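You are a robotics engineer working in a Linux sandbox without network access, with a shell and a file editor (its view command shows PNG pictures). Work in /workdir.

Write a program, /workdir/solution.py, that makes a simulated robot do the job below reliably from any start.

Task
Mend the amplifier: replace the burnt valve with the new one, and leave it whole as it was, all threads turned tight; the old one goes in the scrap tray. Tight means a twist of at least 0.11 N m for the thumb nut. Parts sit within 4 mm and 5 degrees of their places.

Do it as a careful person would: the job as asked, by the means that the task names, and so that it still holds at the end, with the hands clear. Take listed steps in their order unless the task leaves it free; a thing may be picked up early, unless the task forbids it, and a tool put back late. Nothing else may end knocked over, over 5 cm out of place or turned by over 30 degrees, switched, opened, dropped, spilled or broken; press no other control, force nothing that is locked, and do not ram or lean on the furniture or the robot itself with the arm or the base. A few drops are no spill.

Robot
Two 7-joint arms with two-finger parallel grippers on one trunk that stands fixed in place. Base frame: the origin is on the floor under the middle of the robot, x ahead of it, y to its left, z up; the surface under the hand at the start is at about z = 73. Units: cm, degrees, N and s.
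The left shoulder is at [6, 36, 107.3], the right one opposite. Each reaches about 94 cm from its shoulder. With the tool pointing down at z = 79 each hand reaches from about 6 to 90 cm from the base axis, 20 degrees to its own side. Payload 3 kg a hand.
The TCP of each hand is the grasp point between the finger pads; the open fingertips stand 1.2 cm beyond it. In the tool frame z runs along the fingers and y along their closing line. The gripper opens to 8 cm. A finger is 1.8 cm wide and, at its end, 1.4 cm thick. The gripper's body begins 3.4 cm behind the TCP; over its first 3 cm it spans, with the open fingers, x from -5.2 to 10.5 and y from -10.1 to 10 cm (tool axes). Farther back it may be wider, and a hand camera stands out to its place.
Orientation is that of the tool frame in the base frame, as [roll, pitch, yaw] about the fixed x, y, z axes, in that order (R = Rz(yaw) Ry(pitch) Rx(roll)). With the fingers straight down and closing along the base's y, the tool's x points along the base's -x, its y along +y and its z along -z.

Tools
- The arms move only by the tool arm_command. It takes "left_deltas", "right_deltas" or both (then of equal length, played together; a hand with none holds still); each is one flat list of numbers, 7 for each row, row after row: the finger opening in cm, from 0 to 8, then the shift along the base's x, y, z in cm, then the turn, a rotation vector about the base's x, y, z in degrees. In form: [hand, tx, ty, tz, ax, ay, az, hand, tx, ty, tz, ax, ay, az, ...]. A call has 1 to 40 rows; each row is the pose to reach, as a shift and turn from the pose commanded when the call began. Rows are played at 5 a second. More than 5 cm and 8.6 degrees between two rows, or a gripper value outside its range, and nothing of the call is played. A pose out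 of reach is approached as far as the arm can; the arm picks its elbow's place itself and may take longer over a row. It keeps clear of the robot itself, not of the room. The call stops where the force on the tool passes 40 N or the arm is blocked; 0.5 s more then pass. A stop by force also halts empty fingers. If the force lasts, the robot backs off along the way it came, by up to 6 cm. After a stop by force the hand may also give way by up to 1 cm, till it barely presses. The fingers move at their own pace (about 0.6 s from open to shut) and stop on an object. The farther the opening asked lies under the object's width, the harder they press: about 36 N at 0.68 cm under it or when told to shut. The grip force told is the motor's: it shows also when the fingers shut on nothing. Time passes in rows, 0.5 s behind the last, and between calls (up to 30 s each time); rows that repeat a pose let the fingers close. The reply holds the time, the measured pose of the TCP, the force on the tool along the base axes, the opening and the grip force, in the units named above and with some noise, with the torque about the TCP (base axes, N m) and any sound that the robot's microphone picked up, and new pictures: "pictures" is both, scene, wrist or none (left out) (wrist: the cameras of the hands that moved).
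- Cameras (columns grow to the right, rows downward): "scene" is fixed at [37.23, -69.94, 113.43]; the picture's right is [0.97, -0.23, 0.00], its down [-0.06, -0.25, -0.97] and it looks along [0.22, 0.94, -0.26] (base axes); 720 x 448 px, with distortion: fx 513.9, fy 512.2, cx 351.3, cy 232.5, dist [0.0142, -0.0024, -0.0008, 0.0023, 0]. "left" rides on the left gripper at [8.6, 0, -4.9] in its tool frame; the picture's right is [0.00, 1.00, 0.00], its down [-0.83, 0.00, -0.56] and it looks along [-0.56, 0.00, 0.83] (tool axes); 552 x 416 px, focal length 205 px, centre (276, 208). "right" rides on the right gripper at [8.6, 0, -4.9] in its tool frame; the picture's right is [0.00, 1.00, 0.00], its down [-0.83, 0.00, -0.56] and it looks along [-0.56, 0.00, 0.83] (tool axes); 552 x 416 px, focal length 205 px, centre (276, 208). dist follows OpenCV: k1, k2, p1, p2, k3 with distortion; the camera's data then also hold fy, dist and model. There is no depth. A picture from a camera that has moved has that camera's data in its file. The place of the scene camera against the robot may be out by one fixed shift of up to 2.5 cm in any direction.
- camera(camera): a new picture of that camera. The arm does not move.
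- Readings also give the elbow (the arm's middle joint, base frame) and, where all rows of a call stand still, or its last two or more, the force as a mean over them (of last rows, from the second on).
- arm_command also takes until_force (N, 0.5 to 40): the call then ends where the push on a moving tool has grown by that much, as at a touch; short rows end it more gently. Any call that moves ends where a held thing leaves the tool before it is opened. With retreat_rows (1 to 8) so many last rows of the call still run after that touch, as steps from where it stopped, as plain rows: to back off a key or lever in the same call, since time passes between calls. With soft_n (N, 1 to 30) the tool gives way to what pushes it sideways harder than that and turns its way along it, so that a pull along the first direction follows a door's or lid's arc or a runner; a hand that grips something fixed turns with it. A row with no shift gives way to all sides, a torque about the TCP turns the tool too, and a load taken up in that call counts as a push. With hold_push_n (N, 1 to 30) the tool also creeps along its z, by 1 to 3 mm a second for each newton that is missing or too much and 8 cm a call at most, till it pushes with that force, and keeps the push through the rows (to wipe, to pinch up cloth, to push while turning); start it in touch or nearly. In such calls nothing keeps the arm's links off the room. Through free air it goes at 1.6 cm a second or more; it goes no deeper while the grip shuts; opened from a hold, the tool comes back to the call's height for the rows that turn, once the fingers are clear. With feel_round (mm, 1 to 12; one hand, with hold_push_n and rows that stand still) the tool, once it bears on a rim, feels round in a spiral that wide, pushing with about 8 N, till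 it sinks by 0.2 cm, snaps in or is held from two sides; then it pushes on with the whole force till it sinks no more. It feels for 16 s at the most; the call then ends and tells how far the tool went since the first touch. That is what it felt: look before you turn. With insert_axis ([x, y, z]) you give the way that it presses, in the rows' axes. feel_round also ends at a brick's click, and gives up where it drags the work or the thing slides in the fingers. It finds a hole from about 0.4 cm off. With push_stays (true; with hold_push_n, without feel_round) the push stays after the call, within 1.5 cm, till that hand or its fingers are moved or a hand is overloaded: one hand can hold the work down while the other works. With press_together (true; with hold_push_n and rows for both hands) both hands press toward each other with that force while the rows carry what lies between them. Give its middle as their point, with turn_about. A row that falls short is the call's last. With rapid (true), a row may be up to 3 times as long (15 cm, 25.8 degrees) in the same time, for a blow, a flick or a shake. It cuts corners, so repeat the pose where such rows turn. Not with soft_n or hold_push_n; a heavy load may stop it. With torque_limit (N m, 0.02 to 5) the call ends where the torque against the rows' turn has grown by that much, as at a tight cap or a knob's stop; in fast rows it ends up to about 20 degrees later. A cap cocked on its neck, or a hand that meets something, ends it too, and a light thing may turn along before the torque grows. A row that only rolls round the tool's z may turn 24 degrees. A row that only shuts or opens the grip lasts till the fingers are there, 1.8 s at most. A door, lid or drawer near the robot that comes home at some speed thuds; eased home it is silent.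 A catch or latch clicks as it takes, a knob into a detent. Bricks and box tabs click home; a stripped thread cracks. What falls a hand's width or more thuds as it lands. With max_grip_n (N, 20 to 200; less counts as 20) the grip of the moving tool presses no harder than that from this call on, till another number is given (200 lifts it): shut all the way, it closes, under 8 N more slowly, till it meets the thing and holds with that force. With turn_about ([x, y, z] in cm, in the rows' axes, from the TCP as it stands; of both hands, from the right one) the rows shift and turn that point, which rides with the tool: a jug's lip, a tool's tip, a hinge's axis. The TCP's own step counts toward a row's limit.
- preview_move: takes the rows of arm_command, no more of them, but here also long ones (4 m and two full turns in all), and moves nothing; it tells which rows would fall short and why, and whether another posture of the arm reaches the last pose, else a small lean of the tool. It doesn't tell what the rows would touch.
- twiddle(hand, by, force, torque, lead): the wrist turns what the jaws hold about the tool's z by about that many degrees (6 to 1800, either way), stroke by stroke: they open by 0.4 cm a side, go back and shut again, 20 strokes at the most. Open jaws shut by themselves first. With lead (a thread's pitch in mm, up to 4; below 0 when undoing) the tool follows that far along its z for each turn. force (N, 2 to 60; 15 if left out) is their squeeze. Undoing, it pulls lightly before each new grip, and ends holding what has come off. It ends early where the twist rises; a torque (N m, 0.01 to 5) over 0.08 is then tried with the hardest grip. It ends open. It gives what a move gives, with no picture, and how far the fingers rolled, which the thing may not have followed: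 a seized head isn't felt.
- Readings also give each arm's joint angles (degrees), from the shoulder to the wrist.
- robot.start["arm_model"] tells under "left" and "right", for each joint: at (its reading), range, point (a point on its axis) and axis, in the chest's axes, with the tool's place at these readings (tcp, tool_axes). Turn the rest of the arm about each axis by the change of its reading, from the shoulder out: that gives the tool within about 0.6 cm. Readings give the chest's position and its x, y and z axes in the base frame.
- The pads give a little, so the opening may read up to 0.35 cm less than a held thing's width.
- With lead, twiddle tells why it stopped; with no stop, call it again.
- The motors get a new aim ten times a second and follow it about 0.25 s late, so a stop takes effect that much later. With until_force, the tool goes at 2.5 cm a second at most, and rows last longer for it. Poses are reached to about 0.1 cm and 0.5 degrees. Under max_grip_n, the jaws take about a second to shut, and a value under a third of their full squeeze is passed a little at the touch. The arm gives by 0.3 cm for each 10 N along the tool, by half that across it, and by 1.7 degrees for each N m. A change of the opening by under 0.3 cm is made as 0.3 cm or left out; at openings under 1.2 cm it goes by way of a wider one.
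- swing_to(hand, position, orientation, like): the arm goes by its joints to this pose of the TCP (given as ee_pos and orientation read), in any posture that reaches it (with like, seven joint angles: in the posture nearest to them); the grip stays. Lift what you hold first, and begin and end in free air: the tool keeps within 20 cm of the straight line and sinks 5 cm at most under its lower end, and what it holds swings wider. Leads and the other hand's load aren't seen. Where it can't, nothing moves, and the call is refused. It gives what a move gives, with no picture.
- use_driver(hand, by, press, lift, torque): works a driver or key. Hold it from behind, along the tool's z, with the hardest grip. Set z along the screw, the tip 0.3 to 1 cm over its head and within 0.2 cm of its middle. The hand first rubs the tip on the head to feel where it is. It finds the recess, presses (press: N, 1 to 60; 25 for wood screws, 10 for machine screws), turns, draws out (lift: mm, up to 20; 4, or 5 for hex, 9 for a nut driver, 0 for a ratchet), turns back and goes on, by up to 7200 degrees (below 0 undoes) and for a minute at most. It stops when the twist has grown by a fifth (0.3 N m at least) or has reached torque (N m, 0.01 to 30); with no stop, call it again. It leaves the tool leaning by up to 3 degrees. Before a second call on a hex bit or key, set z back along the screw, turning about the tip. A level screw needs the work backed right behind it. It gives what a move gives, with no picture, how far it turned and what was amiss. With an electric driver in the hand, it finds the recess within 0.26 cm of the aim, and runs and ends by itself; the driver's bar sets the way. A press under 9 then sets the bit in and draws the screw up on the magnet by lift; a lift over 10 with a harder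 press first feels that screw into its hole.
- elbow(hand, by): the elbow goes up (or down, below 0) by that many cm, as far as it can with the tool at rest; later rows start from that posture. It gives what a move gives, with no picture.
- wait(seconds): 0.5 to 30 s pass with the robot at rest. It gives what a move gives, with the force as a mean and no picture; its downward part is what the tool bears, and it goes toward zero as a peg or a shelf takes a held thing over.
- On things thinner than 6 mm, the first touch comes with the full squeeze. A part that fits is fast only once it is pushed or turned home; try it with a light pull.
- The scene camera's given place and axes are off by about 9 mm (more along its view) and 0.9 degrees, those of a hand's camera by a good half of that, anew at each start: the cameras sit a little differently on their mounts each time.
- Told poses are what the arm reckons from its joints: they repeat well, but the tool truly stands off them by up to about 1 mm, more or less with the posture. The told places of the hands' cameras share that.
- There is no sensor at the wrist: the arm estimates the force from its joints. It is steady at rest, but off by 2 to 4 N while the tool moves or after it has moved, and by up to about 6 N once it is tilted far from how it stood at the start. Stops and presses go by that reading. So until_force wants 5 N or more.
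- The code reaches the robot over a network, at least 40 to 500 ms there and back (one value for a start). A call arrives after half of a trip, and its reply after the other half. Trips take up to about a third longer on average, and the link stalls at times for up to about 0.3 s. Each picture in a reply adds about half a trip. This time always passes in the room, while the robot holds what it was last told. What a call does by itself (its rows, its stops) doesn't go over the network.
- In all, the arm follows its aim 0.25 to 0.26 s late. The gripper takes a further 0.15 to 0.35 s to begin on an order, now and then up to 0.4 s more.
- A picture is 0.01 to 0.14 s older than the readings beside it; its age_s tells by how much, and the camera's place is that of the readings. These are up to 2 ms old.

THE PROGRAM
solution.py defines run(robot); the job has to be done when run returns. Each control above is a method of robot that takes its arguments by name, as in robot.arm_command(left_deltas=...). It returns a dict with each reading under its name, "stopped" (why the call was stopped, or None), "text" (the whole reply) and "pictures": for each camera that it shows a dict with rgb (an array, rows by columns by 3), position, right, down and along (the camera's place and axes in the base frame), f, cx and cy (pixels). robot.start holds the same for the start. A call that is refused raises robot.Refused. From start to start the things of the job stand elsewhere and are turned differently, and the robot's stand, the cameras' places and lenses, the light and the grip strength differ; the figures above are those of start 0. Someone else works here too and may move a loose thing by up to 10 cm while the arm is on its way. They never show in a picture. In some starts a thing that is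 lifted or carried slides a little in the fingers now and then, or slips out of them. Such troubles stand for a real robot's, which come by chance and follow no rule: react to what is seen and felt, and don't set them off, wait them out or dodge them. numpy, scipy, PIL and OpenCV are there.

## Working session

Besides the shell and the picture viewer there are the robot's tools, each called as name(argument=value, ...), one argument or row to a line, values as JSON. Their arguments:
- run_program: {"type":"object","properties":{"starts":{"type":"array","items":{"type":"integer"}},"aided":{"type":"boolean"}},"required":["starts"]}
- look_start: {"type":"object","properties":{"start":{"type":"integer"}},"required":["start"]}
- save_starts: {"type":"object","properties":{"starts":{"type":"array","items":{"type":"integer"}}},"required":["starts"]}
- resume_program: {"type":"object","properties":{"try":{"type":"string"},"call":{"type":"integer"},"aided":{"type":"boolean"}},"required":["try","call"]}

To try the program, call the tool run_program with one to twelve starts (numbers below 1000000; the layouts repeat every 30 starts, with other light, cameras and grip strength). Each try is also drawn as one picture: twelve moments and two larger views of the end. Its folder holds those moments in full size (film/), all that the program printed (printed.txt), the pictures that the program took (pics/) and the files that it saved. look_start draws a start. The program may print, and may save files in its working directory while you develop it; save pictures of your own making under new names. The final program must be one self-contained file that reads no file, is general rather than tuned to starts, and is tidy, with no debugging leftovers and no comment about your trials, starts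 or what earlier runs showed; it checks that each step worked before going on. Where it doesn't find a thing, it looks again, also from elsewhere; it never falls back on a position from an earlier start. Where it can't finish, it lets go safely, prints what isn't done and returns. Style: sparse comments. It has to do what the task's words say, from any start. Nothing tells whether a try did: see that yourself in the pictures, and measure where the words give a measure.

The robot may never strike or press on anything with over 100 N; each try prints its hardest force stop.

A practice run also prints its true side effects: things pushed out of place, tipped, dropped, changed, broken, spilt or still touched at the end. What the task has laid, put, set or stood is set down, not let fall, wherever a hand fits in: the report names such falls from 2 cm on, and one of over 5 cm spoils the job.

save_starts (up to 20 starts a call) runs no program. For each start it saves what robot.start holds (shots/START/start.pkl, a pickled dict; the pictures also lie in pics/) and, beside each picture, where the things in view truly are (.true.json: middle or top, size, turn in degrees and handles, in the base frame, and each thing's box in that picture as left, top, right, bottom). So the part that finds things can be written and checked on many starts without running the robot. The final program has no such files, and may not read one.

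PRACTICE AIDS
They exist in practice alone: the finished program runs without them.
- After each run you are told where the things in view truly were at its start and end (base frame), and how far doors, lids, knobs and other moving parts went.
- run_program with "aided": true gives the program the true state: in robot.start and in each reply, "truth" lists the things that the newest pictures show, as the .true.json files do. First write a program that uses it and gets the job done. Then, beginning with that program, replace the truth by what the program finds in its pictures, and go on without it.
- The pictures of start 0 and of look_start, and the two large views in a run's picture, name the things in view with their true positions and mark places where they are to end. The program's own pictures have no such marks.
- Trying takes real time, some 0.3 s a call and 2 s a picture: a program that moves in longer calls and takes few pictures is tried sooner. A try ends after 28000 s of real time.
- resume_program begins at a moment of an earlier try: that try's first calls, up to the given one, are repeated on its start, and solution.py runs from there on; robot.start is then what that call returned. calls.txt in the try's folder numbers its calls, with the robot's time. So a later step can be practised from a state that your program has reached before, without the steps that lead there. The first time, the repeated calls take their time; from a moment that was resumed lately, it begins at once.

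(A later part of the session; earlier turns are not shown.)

```bash
cd /workdir && ls && cat b.sh && cat src/core.py src/room.py src/see.py
```

```text
__pycache__
b.sh
base.py
crop.py
data.py
e.py
e1.py
e10.py
e11.py
e12.py
e13.py
e14.py
e15.py
e16.py
e17.py
e18.py
e19.py
e2.py
e20.py
e21.py
e22.py
e23.py
e3.py
e4.py
e5.py
e6.py
e7.py
e8.py
e9.py
e9h.py
ev.py
inj.py
lg.py
lg2.py
log.txt
meta.jsonl
mk.sh
mont.py
p1.py
p2.py
p3.py
p4.py
pics
rs.py
runs
shots
solution.py
src
start0
sub.py
t1.py
t10.py
t11.py
t12.py
t13.py
t14.py
t15.py
t16.py
t17.py
t18.py
t19.py
t2.py
t20.py
t21.py
t22.py
t23.py
t24.py
t25.py
t26.py
t27.py
t28.py
t29.py
t3.py
t30.py
t31.py
t32.py
t33.py
t34.py
t35.py
t36.py
t37.py
t38.py
t39.py
t4.py
t40.py
t41.py
t42.py
t43.py
t44.py
t45.py
t46.py
t47.py
t48.py
t49.py
t5.py
t50.py
t51.py
t52.py
t53.py
t54.py
t55.py
t56.py
t57.py
t58.py
t59.py
t6.py
t60.py
t7.py
t8.py
t9.py
tbl.py
tbl2.py
v
x1.py
#!/bin/sh
# ./b.sh -> final ; ./b.sh dev [extra.py] -> with logging
cd /workdir; cat src/core.py src/room.py src/see.py src/things.py src/arm.py src/job.py > solution.py
if [ "$1" = dev ]; then cat src/dev.py $2 >> solution.py; fi
python3 -m py_compile solution.py && wc -l solution.py
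"""Replace the amplifier's burnt valve: strip it, swap the valve, rebuild it. Lengths in cm, angles in degrees."""
from collections import namedtuple
from contextlib import suppress
from itertools import product
from operator import attrgetter, itemgetter

import cv2
import numpy as np
from numpy.linalg import inv, norm
from scipy.optimize import least_squares
from scipy.spatial.transform import Rotation

BENCH, TRAY_FLOOR, HOLDER, CHASSIS, PLATE, ABOVE = 73.0, 73.4, 74.8, 79.3, 88.9, 96.0
X, Y, UP = np.eye(3)


class Setback(Exception):
    """A step went wrong and may be tried again."""


# Geometry

def spin(axis, degrees):
    return Rotation.from_rotvec(np.radians(degrees) * np.asarray(axis, float)).as_matrix()


def upright(yaw):
    """Fingers down; at yaw 0 they close along y and the camera is on the robot's side."""
    return spin(UP, yaw) @ np.diag([-1.0, 1.0, -1.0])


def heading(v):
    return float(np.degrees(np.arctan2(v[1], v[0])))


def wrap(angle, period=360):
    return (angle + period / 2) % period - period / 2


def level(point, z):
    return np.array([point[0], point[1], z], float)


def apart(a, b):
    return float(np.hypot(a[0] - b[0], a[1] - b[1]))


def frame(pos, rot=np.eye(3)):
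    pose = np.eye(4)
    pose[:3, :3], pose[:3, 3] = rot, pos
    return pose


def split(pose):
    return pose[:3, 3], pose[:3, :3]


def carry(pose, points):
    return points @ pose[:3, :3].T + pose[:3, 3]


def differ(a, b, cm, degrees):
    shift, turn = split(inv(a) @ b)
    return norm(shift) > cm or Rotation.from_matrix(turn).magnitude() > np.radians(degrees)


def grid(xs, ys, zs):
    return np.stack(np.meshgrid(xs, ys, zs, indexing="ij"), -1).reshape(-1, 3).astype(float)


def circle(radius, *heights, n=24):
    a = np.linspace(0, 2 * np.pi, n, endpoint=False)
    return np.vstack([np.column_stack([radius * np.cos(a), radius * np.sin(a), np.full(n, z)]) for z in heights])


def corners(hx, hy, *heights):
    return grid((-hx, hx), (-hy, hy), heights)


def border(hx, hy, z):
    along = np.linspace(-0.8, 0.8, 4)
    return np.vstack([grid(hx * along, (-hy, hy), [z]), grid((-hx, hx), hy * along, [z])])


def box_edges(half, centre):
    """Points along the edges of a box, and the normals of the two faces that meet at each."""
    rows = [(centre + half * (s * one + t * two + k * along), s * one, t * two)
            for along, one, two in ((X, Y, UP), (Y, UP, X), (UP, X, Y)) for s, t in product((1, -1), repeat=2)
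            for k in np.linspace(-0.85, 0.85, int(half @ along / 5) + 4)]
    return np.array(rows).transpose(1, 0, 2)


def slab(xs, ys, z):
    return grid(*(np.linspace(lo, hi, int((hi - lo) / 0.7) + 2) for lo, hi in (xs, ys)), [z])


def around(centres, *points):
    return (centres[:, None] + np.vstack(points)).reshape(-1, 3)


class Place:
    """A position and yaw on the bench."""

    def __init__(self, xy, yaw=0.0):
        self.xy, self.yaw = np.array(xy[:2], float), float(yaw)

    @classmethod
    def of(cls, pose):
        return cls(pose[:2, 3], heading(pose[:, 0]))

    def pose(self, z=0.0):
        return frame(level(self.xy, z), spin(UP, self.yaw))

    def at(self, dx=0.0, dy=0.0, z=0.0):
        return carry(self.pose(), np.array([dx, dy, z]))

    def local(self, points):
        return carry(inv(self.pose()), points)


# Room for the hand

HAND = np.vstack([slab((-3.1, 3.1), (-10.2, 10.2), -3.4), slab((-3.1, 3.1), (-10.2, 10.2), -9.0),
                  slab((-5.2, -3.1), (-2, 2), -4.5), slab((3.1, 11), (-1.6, 1.6), -4.2),
                  *(slab((-5.5, 5.5), (-5.5, 5.5), z)[::3] for z in (-12, -18, -24))])


def hand(opening):
    finger = np.vstack([slab((-0.9, 0.9), (opening / 2, opening / 2 + thick), z)
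                        for z, thick in ((1.2, 1.4), (0.2, 1.45), (-0.8, 1.5), (-1.8, 2.0), (-2.8, 2.5))])
    return np.vstack([HAND, finger, finger * [1, -1, 1]])


def clearance(obstacles, points):
    if points[:, 2].min() < BENCH:
        return -1.0
    return min((obstacle.distance(points).min() for obstacle in obstacles), default=np.inf)


def crowding(obstacles, points, shift):
    """How much the points rub against obstacles when they are shifted."""
    swept = around(np.outer(np.linspace(0.2, 1, 5), shift), points)
    return 40 * sum((0.5 - obstacle.distance(swept)).clip(0).mean() for obstacle in obstacles)


class Block:
    """An upright box that stands on the bench."""

    def __init__(self, place, xs, ys, top):
        self.place, self.top = place, top
        self.mid, self.half = np.mean([xs, ys], 1), np.ptp([xs, ys], axis=1) / 2

    def distance(self, points):
        p = self.place.local(points)
        out = np.column_stack([np.abs(p[:, :2] - self.mid) - self.half, p[:, 2] - self.top])
        return norm(np.maximum(out, 0), axis=1) + np.minimum(out.max(1), 0)


class Clutter:
    """All that no view shows as bare bench: surely in the way up to LOW, and perhaps up to TOP."""
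    CELL, CELLS, LOW, TOP, MARGIN = 0.15, 400, BENCH + 1.9, BENCH + 3.3, 0.0

    def __init__(self, views, but=None, where=None):
        span = self.CELL * (np.arange(self.CELLS) - self.CELLS / 2)
        cells = level(np.mean([view.origin for view in views], 0), BENCH) + grid(span, span, [0])
        free = np.any([view.shows("bench", cells) > 0.5 for view in views], 0)
        if but is not None:
            free |= np.all([view.covers(but, cells) for view in views], 0)
        if where:
            free |= ~where(cells)
        free = cv2.morphologyEx(np.uint8(free).reshape(self.CELLS, -1), cv2.MORPH_CLOSE, np.ones((3, 3), np.uint8))
        self.corner = cells[0, :2]
        outside, inside = (cv2.distanceTransform(mask, cv2.DIST_L2, 5) for mask in (free, 1 - free))
        self.room = (outside - 0.5 * inside) * self.CELL

    def distance(self, points):
        i, j = np.clip(((points[:, :2] - self.corner) / self.CELL).round().astype(int), 0, self.CELLS - 1).T
        gap = np.hypot(self.room[i, j].clip(0), (points[:, 2] - self.TOP).clip(0))
        return np.where(points[:, 2] > self.LOW, gap.clip(0.2), self.room[i, j] - self.MARGIN)


class TallClutter(Clutter):
    LOW, TOP, MARGIN = 95.0, 95.0, 0.6


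# Pictures

def ramp(value, low, high):
    return np.clip((value - low) / (high - low), 0, 1)


def camera_axes(picture):
    return np.array([picture[name] for name in ("right", "down", "along")], float)


def balanced(rgb):
    """The picture with the camera's colour cast taken out, judged by the green of the bench."""
    for least, most, spread in ((0.09, 0.35, 0.42), (0.1, 0.45, 0.25)):
        red, green, blue = cv2.split(np.log(rgb + 1))
        tint = green - (red + blue) / 2
        bench = (tint > least) & (tint < most) & (np.abs(red - blue + 0.11) < spread)
        if bench.mean() > 0.05:
            rgb = rgb * np.float32([104, 132, 116]) / np.median(rgb[bench], 0)
    return rgb


class View:
    """A hand camera's picture, sorted into colour classes."""

    def __init__(self, picture, tcp, mount):
        self.picture, self.tcp = picture, tcp
        self.remount(mount)
        self.rgb = rgb = balanced(cv2.GaussianBlur(picture["rgb"].astype(np.float32), (0, 0), 0.6))
        hue, sat, val = cv2.split(cv2.cvtColor(rgb, cv2.COLOR_RGB2HSV))

        def hues(low, high, soft):
            return ramp(np.abs(wrap(hue - (low + high) / 2)), (high - low) / 2 + soft, (high - low) / 2)

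        warm, chroma = (rgb[..., 0] + 4) / (rgb[..., 1] + 4), sat * val
        grey = ramp(rgb[..., 1] - rgb[..., 0], 0.13 * val + 3, 0.07 * val + 2) * ramp(sat, 0.4, 0.25)
        glare = hues(25, 60, 8) * ramp(sat, 0.08, 0.16) * ramp(np.maximum(val, picture["rgb"].max(2)), 190, 220)
        wood = hues(24, 36.5, 3) * ramp(sat, 0.28, 0.34) * ramp(sat, 0.63, 0.56)
        self.classes = {
            "bench": (hues(115 - 33 * ramp(val, 100, 70), 170, 12) * ramp(sat, 0.09, 0.14)
                      * ramp(chroma, 8, 14) * ramp(chroma, 56, 46)),
            "brass": np.maximum(glare, hues(40, 60, 5) * ramp(sat, 0.28, 0.42) * ramp(val, 45, 100)) * (1 - wood),
            "olive": np.maximum(glare, hues(37, 68, 8) * ramp(sat, 0.2, 0.55) * ramp(val, 20, 50)) * (1 - wood),
            "orange": hues(18, 34, 5) * ramp(sat, 0.55, 0.65) * ramp(val, 60, 90),
            "red": hues(-8, 12, 6) * ramp(sat, 0.3, 0.42) * ramp(val, 50, 80),
            "blue": hues(200, 230, 10) * ramp(sat, 0.25, 0.35),
            "brown": ramp(warm, 0.95, 1.08) * ramp(val, 130, 95) * ramp(chroma, 55, 40),
            "dark": ramp(val, 115, 85) * np.maximum(grey, ramp(val, 45, 30)),
            "grey": grey * ramp(val, 45, 70),
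            "light": grey * ramp(val, 90, 130),
        }
        self.classes["other"] = 1 - self.classes["bench"]
        ridges = cv2.morphologyEx(val, cv2.MORPH_TOPHAT, np.ones((17, 17)))
        self.classes["thin"] = self.classes["grey"] * ramp(ridges, 15, 50)
        self.classes["black"] = np.maximum(self.classes["dark"], self.classes["brown"])
        self.limits = np.array(rgb.shape[1::-1]) - 1

    def remount(self, mount):
        """Place the camera by its mounting: its lever from the TCP and the error of its axes."""
        axes = camera_axes(self.picture)
        self.origin = self.tcp + mount[:3] @ axes
        self.axes = Rotation.from_rotvec(mount[3:], degrees=True).as_matrix() @ axes

    def project(self, points):
        q = (points - self.origin) @ self.axes.T
        centre = self.picture["cx"] - 0.5, self.picture["cy"] - 0.5
        return q[..., :2] / np.maximum(q[..., 2:], 0.5) * self.picture["f"] + centre

    def inside(self, pixels, margin=2):
        return ((pixels >= margin) & (pixels <= self.limits - margin)).all(-1)

    def cut_off(self, points):
        """Disregard the picture from these points down."""
        self.limits[1] = self.project(points)[:, 1].min()
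        return self

    def in_line(self, centres, points, radius):
        """Which of the centres lie in a line of sight with one of the points."""
        rays = (centres - self.origin) / norm(centres - self.origin, axis=1, keepdims=True)
        misses = [norm(np.cross(rays, point - self.origin), axis=1) for point in points]
        return np.min(misses + [np.full(len(rays), np.inf)], 0) < radius

    def covers(self, body, points):
        """Which of the points lie within the body's outline."""
        mask, hull = np.zeros(self.rgb.shape[:2]), np.int32(cv2.convexHull(np.float32(self.project(body))).round())
        cv2.fillConvexPoly(mask, hull, 1)
        return self.sample(cv2.polylines(mask, [hull], True, 1, 5), self.project(points)) > 0.5

    def sample(self, image, pixels):
        flat = pixels.reshape(-1, 2).astype(np.float32)
        rows = np.resize(flat, (len(flat) // 1024 + 1, 1024, 2))
        out = cv2.remap(np.float32(image), rows, None, cv2.INTER_LINEAR)
        return out.reshape(-1, *image.shape[2:])[:len(flat)].reshape(pixels.shape[:-1] + image.shape[2:])

    def shows(self, name, points):
        return self.sample(self.classes[name], self.project(points))


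def likeness(view, marks, centres, yaw):
    """How well the marks (class, weight, points) of a thing match the view, at most 1, for each centre."""
    total = sum(weight * view.shows(name, centres[:, None] + points @ spin(UP, yaw).T).mean(1)
                for name, weight, points in marks)
    return total / sum(weight for _, weight, _ in marks if weight > 0)


def search(view, marks, centre, radius, step, yaws, allowed=None):
    """The best matching place around a centre, and its likeness."""
    centre, turn = np.array(centre, float), abs(yaws[1] - yaws[0]) if len(yaws) > 1 else 0
    for _ in range(3):
        spread = step * np.arange(-np.ceil(radius / step), np.ceil(radius / step) + 1)
        centres = centre + grid(spread, spread, [0])
        if allowed:
            centres, allowed = centres[allowed(centres)], None
            if not len(centres):
                return Place(centre), 0.0
        scores = np.array([likeness(view, marks, centres, yaw) for yaw in yaws])
        i, j = np.unravel_index(scores.argmax(), scores.shape)
        centre, yaw = centres[j], yaws[i]
        radius, step, turn = step, step / 2.5, turn / 2.5
        yaws = yaw + turn * np.arange(-2, 3) if turn else [yaw]
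    return Place(centre, yaw), float(scores.max())


def outline(view, pieces):
    """Samples along the pieces' outlines: the piece, two point numbers and a share between them."""
    samples, first = [], 0
    for k, piece in enumerate(pieces):
        pixels = view.project(piece)
        hull = cv2.convexHull(np.float32(pixels), returnPoints=False)[:, 0]
        for a, b in zip(hull, np.roll(hull, -1)):
            n = int(min(norm(pixels[b] - pixels[a]), 400) / 4) + 1
            samples += [(k, first + a, first + b, (j + 0.5) / n) for j in range(n)]
        first += len(piece)
    samples = np.array(samples)
    return (*samples[:, :3].astype(int).T, samples[:, 3:])


def colour_edges(view, pixels, colours):
    """Where along each row of pixels its colour class ends, and how clearly."""
    profile = np.zeros(pixels.shape[:2])
    for colour in set(colours) - {""}:
        profile[colours == colour] = view.sample(view.classes[colour], pixels[colours == colour])
    inner = np.cumsum(profile - 0.5, 1)
    best = inner.argmax(1)
    peak = inner.max(1)
    return best, ramp(np.minimum(peak, peak - inner[:, -1]), 1, 5)


def sharp_edges(view, pixels):
    """Where along each row of pixels the picture changes most, and how clearly."""
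    profile = view.sample(view.rgb, pixels)
    change = norm(profile[:, :-12] - profile[:, 12:], axis=2)
    best = change.argmax(1)
    return best + 6, ramp(change.max(1), 6, 25) * (best > 0) * (best < change.shape[1] - 1)


def fit(view, shape, start, leeway, colours=(), sharp=True):
    """Adjust the numbers of shape(numbers) till its outlines lie on edges; also gives the share that does."""
    numbers = start = np.array(start, float)
    scale = view.picture["f"] / norm(np.vstack(shape(start)).mean(0) - view.origin)
    stages = [(2 + cm * scale, True) for cm in (0.8, 0.6, 0.4) if colours] + [(2.75, False), (2.25, False)] * sharp
    for reach, by_colour in stages:
        piece, a, b, share = outline(view, shape(numbers))
        pixels = view.project(np.vstack(shape(numbers)))
        side = pixels[b] - pixels[a]
        spots = pixels[a] + share * side
        normals = side[:, ::-1] * [1, -1] / (norm(side, axis=1, keepdims=True) + 1e-9)
        offsets = np.arange(-reach, reach + 0.01, 0.125)
        across = spots[:, None] + offsets[:, None] * normals[:, None]
        best, clear = colour_edges(view, across, np.array(colours)[piece]) if by_colour else sharp_edges(view, across)
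        seen = view.inside(spots, reach)
        edges, weight = spots + offsets[best, None] * normals, clear * seen

        def misses(trial):
            pixels = view.project(np.vstack(shape(trial)))
            off = ((pixels[a] + share * (pixels[b] - pixels[a]) - edges) * normals).sum(1)
            return np.concatenate([weight * off, 0.3 * (trial - start) / leeway])

        loss = "soft_l1" if by_colour else "cauchy"
        solved = least_squares(misses, numbers, loss=loss, f_scale=reach / 5, x_scale=leeway)
        numbers = solved.x
    return numbers, float((weight * (np.abs(solved.fun[:len(a)]) < 0.4 * reach)).sum() / max(seen.sum(), 8))


class Patch:
    """The part of a view that shows a small brass thing, to be compared with drawings of it."""
    SIZE = 48

    def __init__(self, view, centre):
        pixels = view.project(centre + np.vstack([circle(1.45, 0), circle(1.0, -1, 1)]))
        self.view, self.corner, self.scale = view, pixels.min(0), self.SIZE / np.ptp(pixels, axis=0)
        pixels = self.corner + grid(range(self.SIZE), range(self.SIZE), [0])[:, 1::-1] / self.scale
        metal, light = view.sample(view.classes["olive"], pixels), np.log(view.sample(view.rgb.max(2), pixels) + 8)
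        light = np.clip(light - np.median(light[metal >= min(0.5, metal.max())]), -1.2, 0.5)
        body = cv2.morphologyEx(metal.reshape(self.SIZE, -1), cv2.MORPH_CLOSE, np.ones((13, 13))).ravel()
        self.features = np.array([metal, 1.3 * light * np.minimum(body, view.sample(view.classes["other"], pixels))])
        self.features -= self.features.mean(1, keepdims=True)

    def agreement(self, faces):
        """The share of the patch's variation that is explained by giving each visible face one colour."""
        drawing = np.zeros((self.SIZE, self.SIZE), np.uint8)
        for k in np.argsort([0.001 * k - norm(face.mean(0) - self.view.origin) for k, face in enumerate(faces)]):
            hull = cv2.convexHull(np.float32((self.view.project(faces[k]) - self.corner) * self.scale))
            cv2.fillConvexPoly(drawing, np.int32(16 * hull), int(k) + 1, shift=4)
        sums = np.array([np.bincount(drawing.ravel(), feature) for feature in self.features])
        return (sums ** 2 / np.maximum(np.bincount(drawing.ravel()), 1)).sum() / ((self.features ** 2).sum() + 1e-9)
```

```bash
cd /workdir && cat src/things.py
```

```text
# The things of the job

STUDS, STUD_END = corners(2.8, 8.8, 0), circle(0.24, 88.75, 89.87)
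SOCKETS = (-4.6, 1.2)
CHASSIS_MARKS = [("blue", 0.5, grid((-4, -1, 2, 5), (-11.6, 11.6), [CHASSIS])),
                 ("bench", -0.6, grid((-5, 0, 5), (-11, 0, 11), [CHASSIS]))]
CAGED_AMP = CHASSIS_MARKS + [("dark", 0.7, grid((-3, -2, 2, 3), (-6, -3, 0, 3, 6), [PLATE]))]
WHOLE_AMP = CAGED_AMP + [("brass", 1, around(STUDS, circle(0.5, 90.2, n=5)))]
OPEN_AMP = CHASSIS_MARKS + [("blue", 0.5, grid((-4.8, -3.8), np.linspace(-11, 11, 8), [CHASSIS])),
                            ("blue", -0.5, grid((-4, -1, 2, 5), (-13.6, 13.6), [CHASSIS])),
                            ("blue", -0.3, grid([-6.8], np.linspace(-11, 11, 8), [CHASSIS]))]
VALVE_CAP = np.vstack([circle(radius, 0) for radius in (0.3, 0.6, 0.9)])
VALVE_FOOT = grid([-1.2], (-0.7, 0, 0.7), (80.6, 81.3, 82))
LYING = spin(Y, 90)

SHARE = attrgetter("share")
Grasp = namedtuple("Grasp", "pose opening width cost handy turn askew weak", defaults=(0, False, np.eye(3), 0, False))


def stud_marks(nuts, caged):
    """The marks of the four studs, each with its nut or bare."""
    inner, outer = [], []
    for nut in nuts:
        stud = level(nut.seat, 0)
        if nut.fitted:
            inner.append(stud + circle(0.8, 89.5, 90.2, n=12))
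            outer.append(stud + circle(1.25, 89.5, 90.2, n=12))
        else:
            inner.append(stud + circle(0.18, 88.9, 89.35, 89.8, n=8))
            outer.append(stud + np.vstack([circle(0.42, 89.4, 89.9, n=8), circle(0.15, 90.15, n=8)]))
        if not caged:
            inner.append(stud + circle(0.3, 83, 85, 87, 88.4, n=8))
            outer.append(stud + circle(0.65, 83, 85, 87, 88.4, n=8))
    return [("olive", 1, np.vstack(inner)), ("olive", -0.5, np.vstack(outer))]


def tray_block(place):
    return Block(place, (-6.25, 6.25), (-4.25, 4.25), 76.2)


def cage_block(place):
    return Block(place, (-10, 10), (-4, 4), 85.7)


def tray_walls(place, thick):
    return ([Block(place, (-6 - thick, 6 + thick), (side * 3.95, side * (3.95 + thick)), 76.2) for side in (1, -1)]
            + [Block(place, (side * 5.95, side * (5.95 + thick)), (-4, 4), 76.2) for side in (1, -1)])


def nut_pixel(view, top):
    """Where the view shows the middle of a nut's top that is expected near this point, or None."""
    if not view.inside(view.project(top), 15):
        return None
    place, alike = search(view, NUT.marks, top - 0.425 * UP, 2.4, 0.2, [0])
    found, share = fit(view, lambda n: [level(n, top[2]) + circle(n[2], 0)], [*place.xy, 1], np.array([0.5, 0.5, 0.1]))
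    return view.project(level(found, top[2])) if alike > 0.5 and share > 0.75 else None


class Look(namedtuple("Look", "height marks pieces grasps colours tilt period step sharp least slack",
                      defaults=(None, (), np.eye(3), 180, 0.8, True, (0.6, 0.4), None))):
    """How a thing looks in one way of resting, with its origin `height` above the support."""

    def pose(self, place, floor):
        return place.pose(floor + self.height) @ frame(0, self.tilt)

    def outlines(self, pose):
        return [carry(pose, piece) for piece in self.pieces]

    def refine(self, view, place, floor):
        numbers, share = fit(view, lambda n: self.outlines(self.pose(Place(n, n[2]), floor)), [*place.xy, place.yaw],
                             np.array([0.5, 0.5, 4.0]), self.colours, self.sharp)
        return Sighting(self, Place(numbers, numbers[2] if self.period else 0), floor, share)

    def spot(self, view, centre, radius, floor=BENCH, allowed=None):
        """A sighting within a radius of a centre, or None."""
        centre, yaws, refused = level(centre, floor + self.height), np.arange(0, self.period or 1, 10.0), []

        def open_to(centres):
            ok = allowed(centres) if allowed else np.ones(len(centres), bool)
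            for xy in refused:
                ok &= norm(centres[:, :2] - xy, axis=1) > 2
            return ok

        for _ in range(3):
            place, alike = search(view, self.marks, centre, radius, self.step, yaws, open_to)
            if alike < self.least[0]:
                break
            seen = self.refine(view, place, floor) if self.pieces else Sighting(self, place, floor, alike)
            if seen.share > self.least[1] and apart(seen.place.xy, place.xy) < 2:
                return seen
            refused.append(place.xy)
        return None

    def again(self, view, seen):
        here = seen.place.pose(seen.pos[2])
        marks = [(name, weight, points[view.inside(view.project(carry(here, points)))])
                 for name, weight, points in self.marks]
        place, alike = search(view, [mark for mark in marks if len(mark[2])] or self.marks, seen.pos, 0.8, self.step,
                              seen.place.yaw + np.array([-5, 0, 5] if self.period else [0]))
        if alike < self.least[0]:
            return None
        fits = (self.refine(view, start, seen.floor) for start in (place, seen.place))
        good = (new for new in fits if new.share > 0.75 * self.least[1] and not differ(new.pose, seen.pose, 1.0, 15))
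        return max(good, key=SHARE, default=None)

    def held(self, view, pose):
        """The pose of the thing near the one expected between the fingers, or None."""
        def shifted(n):
            return start @ frame(n[:3], Rotation.from_rotvec(n[3:], degrees=True).as_matrix())

        best, most = None, 0.45
        for dx, dz, tilt in sorted(product((0, -0.3, 0.3, -0.6, 0.6), (0, -0.3, -0.6, 0.3), (0, -12, 12)), key=norm):
            start = frame(dz * UP) @ pose @ frame(dx * X, spin(Y, tilt))
            numbers, share = fit(view, lambda n: self.outlines(shifted(n)), np.zeros(6),
                                 np.array([0.5, 0.1, 0.5, 1, 5, 1]), self.colours)
            if share > most:
                best, most = shifted(numbers), share
            if most > 0.72:
                break
        return best


class CageLook(Look):
    def held(self, view, pose):
        """The held cage's pose, from where the foot of its handle stands out from the dark plate."""
        way = np.sign((view.origin - pose[:3, 3]) @ pose[:3, 0])
        xs = np.arange(6.5, 1.0, -0.02)
        line = view.sample(view.rgb.mean(2), view.project(carry(pose, grid(way * xs, (-0.15, 0, 0.15), [0]))))
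        line = line.reshape(len(xs), -1).mean(1)
        rise = line[6:] - line[:-6]
        first = np.argmax(rise > 0.4 * rise.max())
        foot = xs[3 + first + rise[first:first + 8].argmax()]
        return pose @ frame(way * (foot - 3.95) * X) if rise.max() > 20 else None


class NutLook(Look):
    def again(self, view, seen):
        """A nut that glare, shade or a neighbour hides is taken to be there, unless bare bench shows in its place."""
        bare = view.shows("bench", carry(seen.pose, 0.6 * NUT_BODY)).mean() > 0.5
        return None if bare else self.pieces and super().again(view, seen) or seen


class TrayLook(Look):
    def again(self, view, seen):
        """From close above, the hand's shadow hides much of the tray's outline."""
        return Look.again(self._replace(least=(0.4, 0.25)), view, seen)


class Sighting(namedtuple("Sighting", "look place floor share")):
    @property
    def pose(self):
        return self.look.pose(self.place, self.floor)

    @property
    def pos(self):
        return self.pose[:3, 3]

    def again(self, view):
        """The same thing as another view shows it, or None if it has gone from here."""
        return self.look.again(view, self)

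    def hand_pose(self, grasp):
        return self.place.pose(self.floor) @ grasp.pose


def shows_nut(view, centre):
    """Whether there is a brass thing here that is not just the corner of something larger."""
    inner, ring = (np.log(view.sample(view.rgb, view.project(centre + points)) + 10)
                   for points in (circle(0.55, 0, n=10), circle(2.0, 0)))
    same_colour = (np.abs(ring[:, None] - inner).max(2) < 0.12).sum(1) > 2
    return same_colour.mean() < 0.06 and search(view, ANY_NUT.marks, centre, 0.3, 0.3, [0])[1] > 0.75


def triangulate(views, rough):
    """A nut's sighting in the first view, moved along its line of sight if the other views show it there."""
    origin, floors = views[0].origin, np.append(np.arange(BENCH, PLATE + 1, 0.1), rough.floor)
    centres = origin + np.outer((floors + rough.look.height - origin[2]) / (rough.pos - origin)[2], rough.pos - origin)
    scores = np.mean([likeness(view, rough.look.marks, centres, 0) for view in views[1:]], 0)
    if scores[-1] > scores.max() - 0.25:
        return rough
    best = scores > scores.max() - 0.1
    floor = np.median(floors[best])
    floor = next((known for known in (BENCH, HOLDER, CHASSIS, PLATE) if abs(floor - known) < 0.7), floor)
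    return Sighting(rough.look, Place(centres[np.abs(floors - floor).argmin()]), floor, scores.max())


def resting_nut(views, rough):
    """The way of resting and the place that explain a nut's views best."""
    patches = [Patch(view, rough.pos) for view in views]

    def sighting(look, n):
        pose = look.pose(Place(n, n[2]), rough.floor)
        faces = [carry(pose, face) for face in NUT_FACES]
        return Sighting(look, Place(n, n[2]), rough.floor, np.mean([patch.agreement(faces) for patch in patches]))

    def climb(look, yaw):
        ways = np.diag([1, 1, 70.0])[:3 if look.period else 2]
        best = sighting(look, [*rough.place.xy, yaw])
        for step in np.repeat((0.2, 0.1, 0.05), 3):
            here = np.array([*best.place.xy, best.place.yaw])
            best = max(best, *(sighting(look, here + step * way) for way in (*ways, *-ways)), key=SHARE)
        return best

    return max((climb(look, yaw) for look in RESTING_NUTS for yaw in range(0, look.period or 1, 45)), key=SHARE)


def pinch(height, yaw, flip, lean, roll=0):
    """The hand, leaning about its closing line, with a small thing at this height well between its pads."""
    inward = spin(Y, lean) @ [-0.7, 0, 0.7] if lean else UP
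    corner = spin(Y, lean) @ [0.9 * bool(lean), 0, -1.2]
    pos = 0.05 * abs(roll) * UP - inward * (height - 0.12) / inward[2] - corner
    return frame(height * UP, spin(UP, yaw) @ spin(X, roll)) @ frame(pos, spin(Y, lean) @ upright(flip))


def rescue_grasps(height):
    """Pinches from any side that get a nut out of a corner or from far away."""
    ways = product(range(0, 360, 15), (0, 180), (0, 12, 25, 48), (0, -10, 10))
    return [Grasp(pinch(height, yaw, flip, lean, roll), 3.0 if lean > 12 else 2.6, 1.3,
                  0.7 + 0.004 * lean + 0.03 * abs(roll), askew=0.7)
            for yaw, flip, lean, roll in ways if (lean or not flip) and not (roll and lean > 12)]


def nut_grasps():
    from_above = [Grasp(frame(1.42 * UP, upright(yaw)), 3.0, 1.88, handy=True) for yaw in range(0, 360, 15)]
    return from_above + rescue_grasps(0.875)


def tipping_grasps(height, turn, yaws=(0,)):
    """Leaning pinches from which the wrist turns a nut's top upward."""
    return [Grasp(pinch(height, yaw, flip, share * turn), 3.0, 1.88, turn=spin(spin(UP, yaw) @ Y, -turn))
            for yaw, (flip, share) in product(yaws, ((0, 0.66), (180, 0.34)))] + rescue_grasps(height)


def bar_grasps(z, opening, width, offsets):
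    return [Grasp(frame([dx, 0, z], upright(flip)), opening, width, 0.3 * bool(dx or flip), not (dx or flip))
            for dx, flip in product(offsets, (0, 180))]


def valve_grasps():
    """The grasp by the base, then skewed, leaning and fingertip grasps for tight corners."""
    grasps, skews, depths = [], sorted(range(-40, 41, 10), key=abs), ((0, 0), (-12, 0.7), (12, 0.7), (0, 1.58))
    for along, flip, skew, (roll, back) in product((-2.1, -1, 0, 1, 2, 3), (0, 180), skews, depths):
        handy = not grasps
        rot = spin(UP, skew) @ spin(X, roll) @ upright(flip)
        askew = (3.3 + 1.8 * abs(np.sin(np.radians(skew)))) / np.cos(np.radians(skew)) - 3.3
        cost = 0.3 * (not handy) + 0.004 * abs(skew) + 0.02 * abs(along) + 0.3 * back ** 2
        pose = frame([along, 0, 1.55] - back * rot[:, 2], rot)
        grasps.append(Grasp(pose, 4.3 + askew, 2.6 if back > 1 else 3.05, cost, handy, askew=askew, weak=back > 1))
    return grasps


NUT_BODY = np.vstack([circle(0.98, -0.425, 0.425), circle(0.58, -0.875)])
NUT_FACES = [circle(0.98, -0.425, 0.425), circle(0.55, -0.875, -0.425), circle(0.98, 0.425), circle(0.98, -0.425),
             circle(0.55, -0.875), circle(0.25, 0.425), circle(0.25, -0.875)]
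NUT = NutLook(0.875, [("brass", 1, circle(0.62, 0.425, n=8)), ("brass", -0.6, circle(1.25, 0.425, n=12)),
                      ("brass", -0.15, circle(0, 0.425, n=1))],
              [NUT_BODY, circle(0.24, 0.425), circle(0.98, 0.425)], nut_grasps(),
              period=0, step=0.3, least=(0.4, 0.5), slack=(0.35, 7))
ANY_NUT = NutLook(0.8, [("olive", 1, circle(0.55, 0, n=10)), ("olive", -0.7, circle(1.6, 0, n=12))], [],
                  period=0, step=0.3, least=(0.55, 0))
RESTING_NUTS = [NUT,
                ANY_NUT._replace(height=0.425, tilt=spin(Y, 180), grasps=tipping_grasps(0.425, 73, range(0, 360, 30))),
                ANY_NUT._replace(height=1.0, tilt=spin(Y, 53), period=360, grasps=tipping_grasps(1.0, 53)),
                ANY_NUT._replace(height=0.98, tilt=spin(Y, 90), period=360, grasps=tipping_grasps(0.98, 70))]

CAGE = CageLook(9.7, [("dark", 1, grid(np.linspace(-9.5, 9.5, 8), (-3.5, -1.8, 1.8, 3.5), [0])),
                      ("dark", -0.5, border(10.6, 4.6, 0)), ("light", 0.2, grid((-3, -1.5, 0, 1.5, 3), [0], [2.9]))],
                [corners(10, 4, 0)], bar_grasps(12.2, 4.0, 0.92, [0]), ("dark",), least=(0.55, 0.35), slack=(0.25, 1.5))
DAMPER = Look(1.5, [("red", 1, grid(np.linspace(-4.6, 4.6, 6), (-1.6, 0, 1.6), [0])),
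                    ("red", -0.7, border(5.6, 2.6, 0))],
              [corners(5, 2, 0, -1.5)], bar_grasps(1.4, 5.5, 3.94, (0, -2, 2, -4, 4)), ("red",),
              least=(0.7, 0.5), slack=(0.2, 2))
BY_ITS_END = Grasp(frame([4, 0, 0.75], spin(Y, 90) @ upright(0)), 5.5, 3.94, turn=spin(Y, -90))
TRAY = TrayLook(3.2, [("orange", 1, np.vstack([border(5.8, 3.8, 0), border(5.2, 3.2, 0)])),
                      ("orange", -0.5, border(6.9, 4.9, 0))],
                [np.vstack([corners(6.25, 3.6, 0, -3.1), corners(5.6, 4.25, 0, -3.1)])],
                colours=("orange",), least=(0.4, 0.45))

BESIDE_VALVE = np.vstack([grid((-2.5, -1, 0.5, 2, 3.5), (-2.3, 2.3), [0]), grid((-5.6, 5.6), (-1, 0, 1), [0])])
VALVE = Look(1.55, [("brown", 1, grid((-2.8, -2.1, -1.4), (-1, 0, 1), [0])),
                    ("grey", 1, grid((0.3, 1.2, 2.1, 3), (-0.7, 0, 0.7), [0])), ("bench", 0.7, BESIDE_VALVE)],
             [circle(1.53, -3.2, -1.0), np.vstack([circle(1.17, -1.0, 3.4), circle(0.6, 4.2)])], valve_grasps(),
             ("brown", "other"), LYING, 360, sharp=False, least=(0.7, 0.36))
BURNT = Look(1.55, [("black", 1, grid((-2.8, -1.6, -0.4, 0.8, 2), (-1, 0, 1), [0])),
                    ("light", 0.7, grid((3.5, 3.9), (-0.6, 0, 0.6), [0])), ("bench", 1, BESIDE_VALVE)],
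             [np.vstack([circle(1.53, -3.2, -1.0), circle(1.42, 2.8)]),
              np.vstack([circle(1.42, 3.2), circle(1.0, 4.3)])],
             VALVE.grasps, ("black", "light"), LYING, 360, sharp=False, least=(0.76, 0.56))
STANDING_VALVE = Look(4.4, [], [], [Grasp(frame(6.65 * UP, upright(0)), 4.4, 2.9)])

CAGE_BODY = np.vstack([border(10, 4, -9.7), corners(10, 4, 0, -9.7), grid((-6, -2, 2, 6), [0], [-9.7])])
DAMPER_BODY = np.vstack([border(5, 2, -1.5), corners(5, 2, 0, -1.5)])
VALVE_BODY = np.vstack([circle(1.55, -3.2, -1.0, n=12), circle(1.45, 1.2, 3.5, n=12), circle(0.9, -4.4, 4.4, n=6)])


BAR = 2.5 * UP
HANDLE = np.vstack([BAR + grid(np.linspace(-2.4, 2.4, 5), [0], [0]), grid((-3.3, 3.3), [0], (0.7, 1.6))])


class Box:
    """A box of one colour, with its origin on top, that can be told in any attitude."""

    def __init__(self, half, colour, margins, inside, beyond, *marks):
        self.middle, self.corners = -half[2] * UP, corners(*half[:2], 0, -2 * half[2])
        self.edges, *self.faces = box_edges(np.array(half), self.middle)
        margin = np.resize(margins, (len(self.edges), 1))
        self.marks = [(colour, inside, self.edges - margin * sum(self.faces)), *marks]
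        self.outside = colour, beyond, self.edges + (margin + 0.1) * sum(self.faces)

    def likeness(self, view, positions, rots):
        """How well the view shows the box's marks and its outline, for each of many poses."""
        def shows(name, weight, points):
            return weight * view.shows(name, positions[:, None] + points @ rots.transpose(0, 2, 1))

        eye = np.einsum("nji,nj->ni", rots, view.origin - positions)
        rim = np.not_equal(*(eye @ normals.T > (self.edges * normals).sum(1) for normals in self.faces))
        beyond = (shows(*self.outside) * rim).sum(1) / np.maximum(rim.sum(1), 1)
        return sum(shows(*mark).mean(1) for mark in self.marks) + beyond

    def resting_height(self, turns):
        return BENCH - (self.corners @ turns.as_matrix()[:, 2].T).min(0)

    def locate(self, views, centre, radius, farthest, n=40000):
        """The box's pose and likeness: the best of many guesses, each improved by trial."""
        rng = np.random.default_rng()
        askew, brood = rng.random(n) < 0.5, 1
        rolls, pitches = rng.choice((0, 90), n) + askew * rng.normal(0, 25, n), askew * rng.normal(0, 35, n)
        turns = Rotation.from_euler("xyz", np.column_stack([rolls, pitches, rng.uniform(0, 360, n)]), degrees=True)
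        positions = centre + rng.uniform(-radius, radius, (n, 3)) - turns.apply(self.middle)
        positions[:, 2] = self.resting_height(turns) + askew * rng.uniform(-5, 17, n).clip(0)
        for size in 2.5 * 0.8 ** np.arange(18):
            rots, sunk = turns.as_matrix(), self.resting_height(turns) - 0.3 - positions[:, 2]
            scores = np.mean([self.likeness(view, positions, rots) for view in views], 0)
            scores -= sunk.clip(0) + (positions[:, 0] - farthest).clip(0)
            best = scores.reshape(-1, brood).argmax(1) + np.arange(0, len(scores), brood)
            best = best[np.argsort(-scores[best])[:int(100 * size) + 5]]
            pose, brood = frame(positions[best[0]], rots[best[0]]), 6000 // len(best)
            parents = np.repeat(best, brood)
            steps = np.tile(np.linspace(0, size, brood), len(best))[:, None] * rng.normal(size=(len(parents), 6))
            positions = positions[parents] + steps[:, :3]
            turns = Rotation.from_rotvec(1.2 / self.corners.max() * steps[:, 3:]) * turns[parents]
        return pose, scores.max()


class TumbledCage(Look):
    BOX = Box((10, 4, 4.85), "dark", 0.3, 0.6, -0.5, ("dark", 0.1, grid((-7, -2, 2, 7), (-2, 2), [0])),
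              ("thin", 0.3, HANDLE))
    LEVEL = 0.5, 4

    @classmethod
    def at(cls, pose):
        """The cage in this pose above its place, with pinches all round the bar of its handle."""
        tilt, grasps = pose[:3, :3], []
        for (lean, opening), side, flip in product(((0, 4), (25, 4), (45, 2.6), (60, 2), (70, 1.9)), (1, -1), (0, 180)):
            hold = pose @ frame(BAR, spin(X, side * lean)) @ frame(0.004 * lean * UP, upright(flip))
            grasps.append(Grasp(hold, opening, 0.92, 0.01 * lean + 1 + hold[2, 2], turn=tilt.T))
        return cls(pose[2, 3], [], [], grasps, tilt=tilt, slack=(1, 5))

    def again(self, view, seen):
        return seen if view.shows("thin", carry(seen.pose, HANDLE)).mean() > 0.3 else None

    def held(self, view, pose):
        """The held cage's pose after it has swung about its bar."""
        poses = np.array([pose @ frame(BAR, spin(X, swing)) @ frame(-BAR) for swing in range(-90, 91, 3)])
        return poses[self.BOX.likeness(view, poses[:, :3, 3], poses[:, :3, :3]).argmax()]


class TumbledDamper(Look):
    BOX = Box((5, 2, 0.75), "red", (0.06, 0.35), 1, -0.8)
    LEVEL = 0.45, 12

    @classmethod
    def at(cls, pose):
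        """The damper in this pose above its place: taken across it is laid flat, taken by its faces it is tipped."""
        tilt, grasps = pose[:3, :3], []
        leans = [(0, 0), (0, 180), (20, 0), (20, 180), (-20, 0), (-20, 180), (42, 0), (-42, 180)]
        for dx, roll, (lean, flip) in product((0, -2, 2, -4, 4), (0, 180, 90, -90), leans):
            across = roll % 180 == 0
            hold = (pose @ frame(cls.BOX.middle + dx * X, spin(X, roll))
                    @ frame((0.9 if across else 1.3) * UP, spin(Y, lean) @ upright(flip)))
            turn = spin(UP, flip) @ spin(X, -roll if across else -0.69 * roll) @ tilt.T
            if hold[2, 2] < -0.55 and (across or not lean):
                grasps.append(Grasp(hold, *((5.8, 3.94) if across else (3.5, 1.45)), 1.2 + hold[2, 2] + 0.03 * abs(dx),
                                    turn=turn, askew=0.5))
        return cls(pose[2, 3], [], [], grasps, tilt=tilt)

    def again(self, view, seen):
        return seen if view.shows("red", carry(seen.pose, self.BOX.marks[0][2])).mean() > 0.3 else None


class Part:
    """A movable thing: the arm that fits it, its seat on the amplifier (x, y, yaw, floor), and where it is."""

    def __init__(self, name, look, body, arm, seat=None, parking=None, yaws=(0, 45, -45, 90, -90, 135, -135, 180),
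                 sure=0, lookout=97, tumbled=None):
        self.name, self.look, self.tumbled, self.body, self.arm = name, look, tumbled, body, arm
        self.seat, self.parking, self.yaws, self.sure, self.lookout = seat, parking, yaws, sure, lookout
        self.fitted, self.yaw = seat is not None, seat[2] if seat else 0.0
        self.near, self.berth, self.tried, self.laid, self.astray = None, None, [], [], False

    def spot(self, view, centre, radius, floor=BENCH, allowed=None):
        seen = self.look.spot(view, centre, radius, floor, allowed)
        if seen and self.look.period == 180:
            seen.place.yaw = self.yaw + wrap(seen.place.yaw - self.yaw, 180)
        return seen

    def spot_anyhow(self, views, centre, radius):
        """A sighting in whatever attitude."""
        pose, alike = self.tumbled.BOX.locate(views, centre, radius, self.arm.amp.at(20)[0])
        pose = pose @ frame(0, spin(UP, 180 * (abs(wrap(heading(pose[:, 0]) - self.yaw)) > 90)))
        place = Place.of(pose)
        level_ones = (Sighting(self.look, place, floor, alike) for floor in (BENCH, self.seat[3]))
        return next((seen for seen in level_ones if not differ(seen.pose, pose, *self.tumbled.LEVEL)),
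                    Sighting(self.tumbled.at(inv(place.pose(BENCH)) @ pose), place, BENCH, alike))

    def home(self):
        (x, y, yaw, floor), amp = self.seat, self.arm.amp
        return Sighting(self.look, Place(amp.at(x, y), amp.yaw + yaw), floor, 1)

    def at_home(self, seen):
        return bool(seen) and not differ(seen.pose, self.home().pose, 0.35, 3.5)


class Load:
    """A part in the fingers: its pose in the tool's frame, and the attitude to lay it down in."""

    def __init__(self, part, look, grasp=None):
        self.part, self.look, self.grasp = part, look, grasp or look.grasps[0]
        self.pose = inv(self.grasp.pose) @ look.pose(Place([0, 0]), 0)
        self.attitude = self.grasp.turn @ look.tilt

    def hand_for(self, pose):
        return split(pose @ inv(self.pose))

    def laid_at(self, place):
        """The part's pose when it is laid on the bench at this place."""
        return place.pose(BENCH - (self.part.body @ self.attitude[2]).min()) @ frame(0, self.attitude)
```

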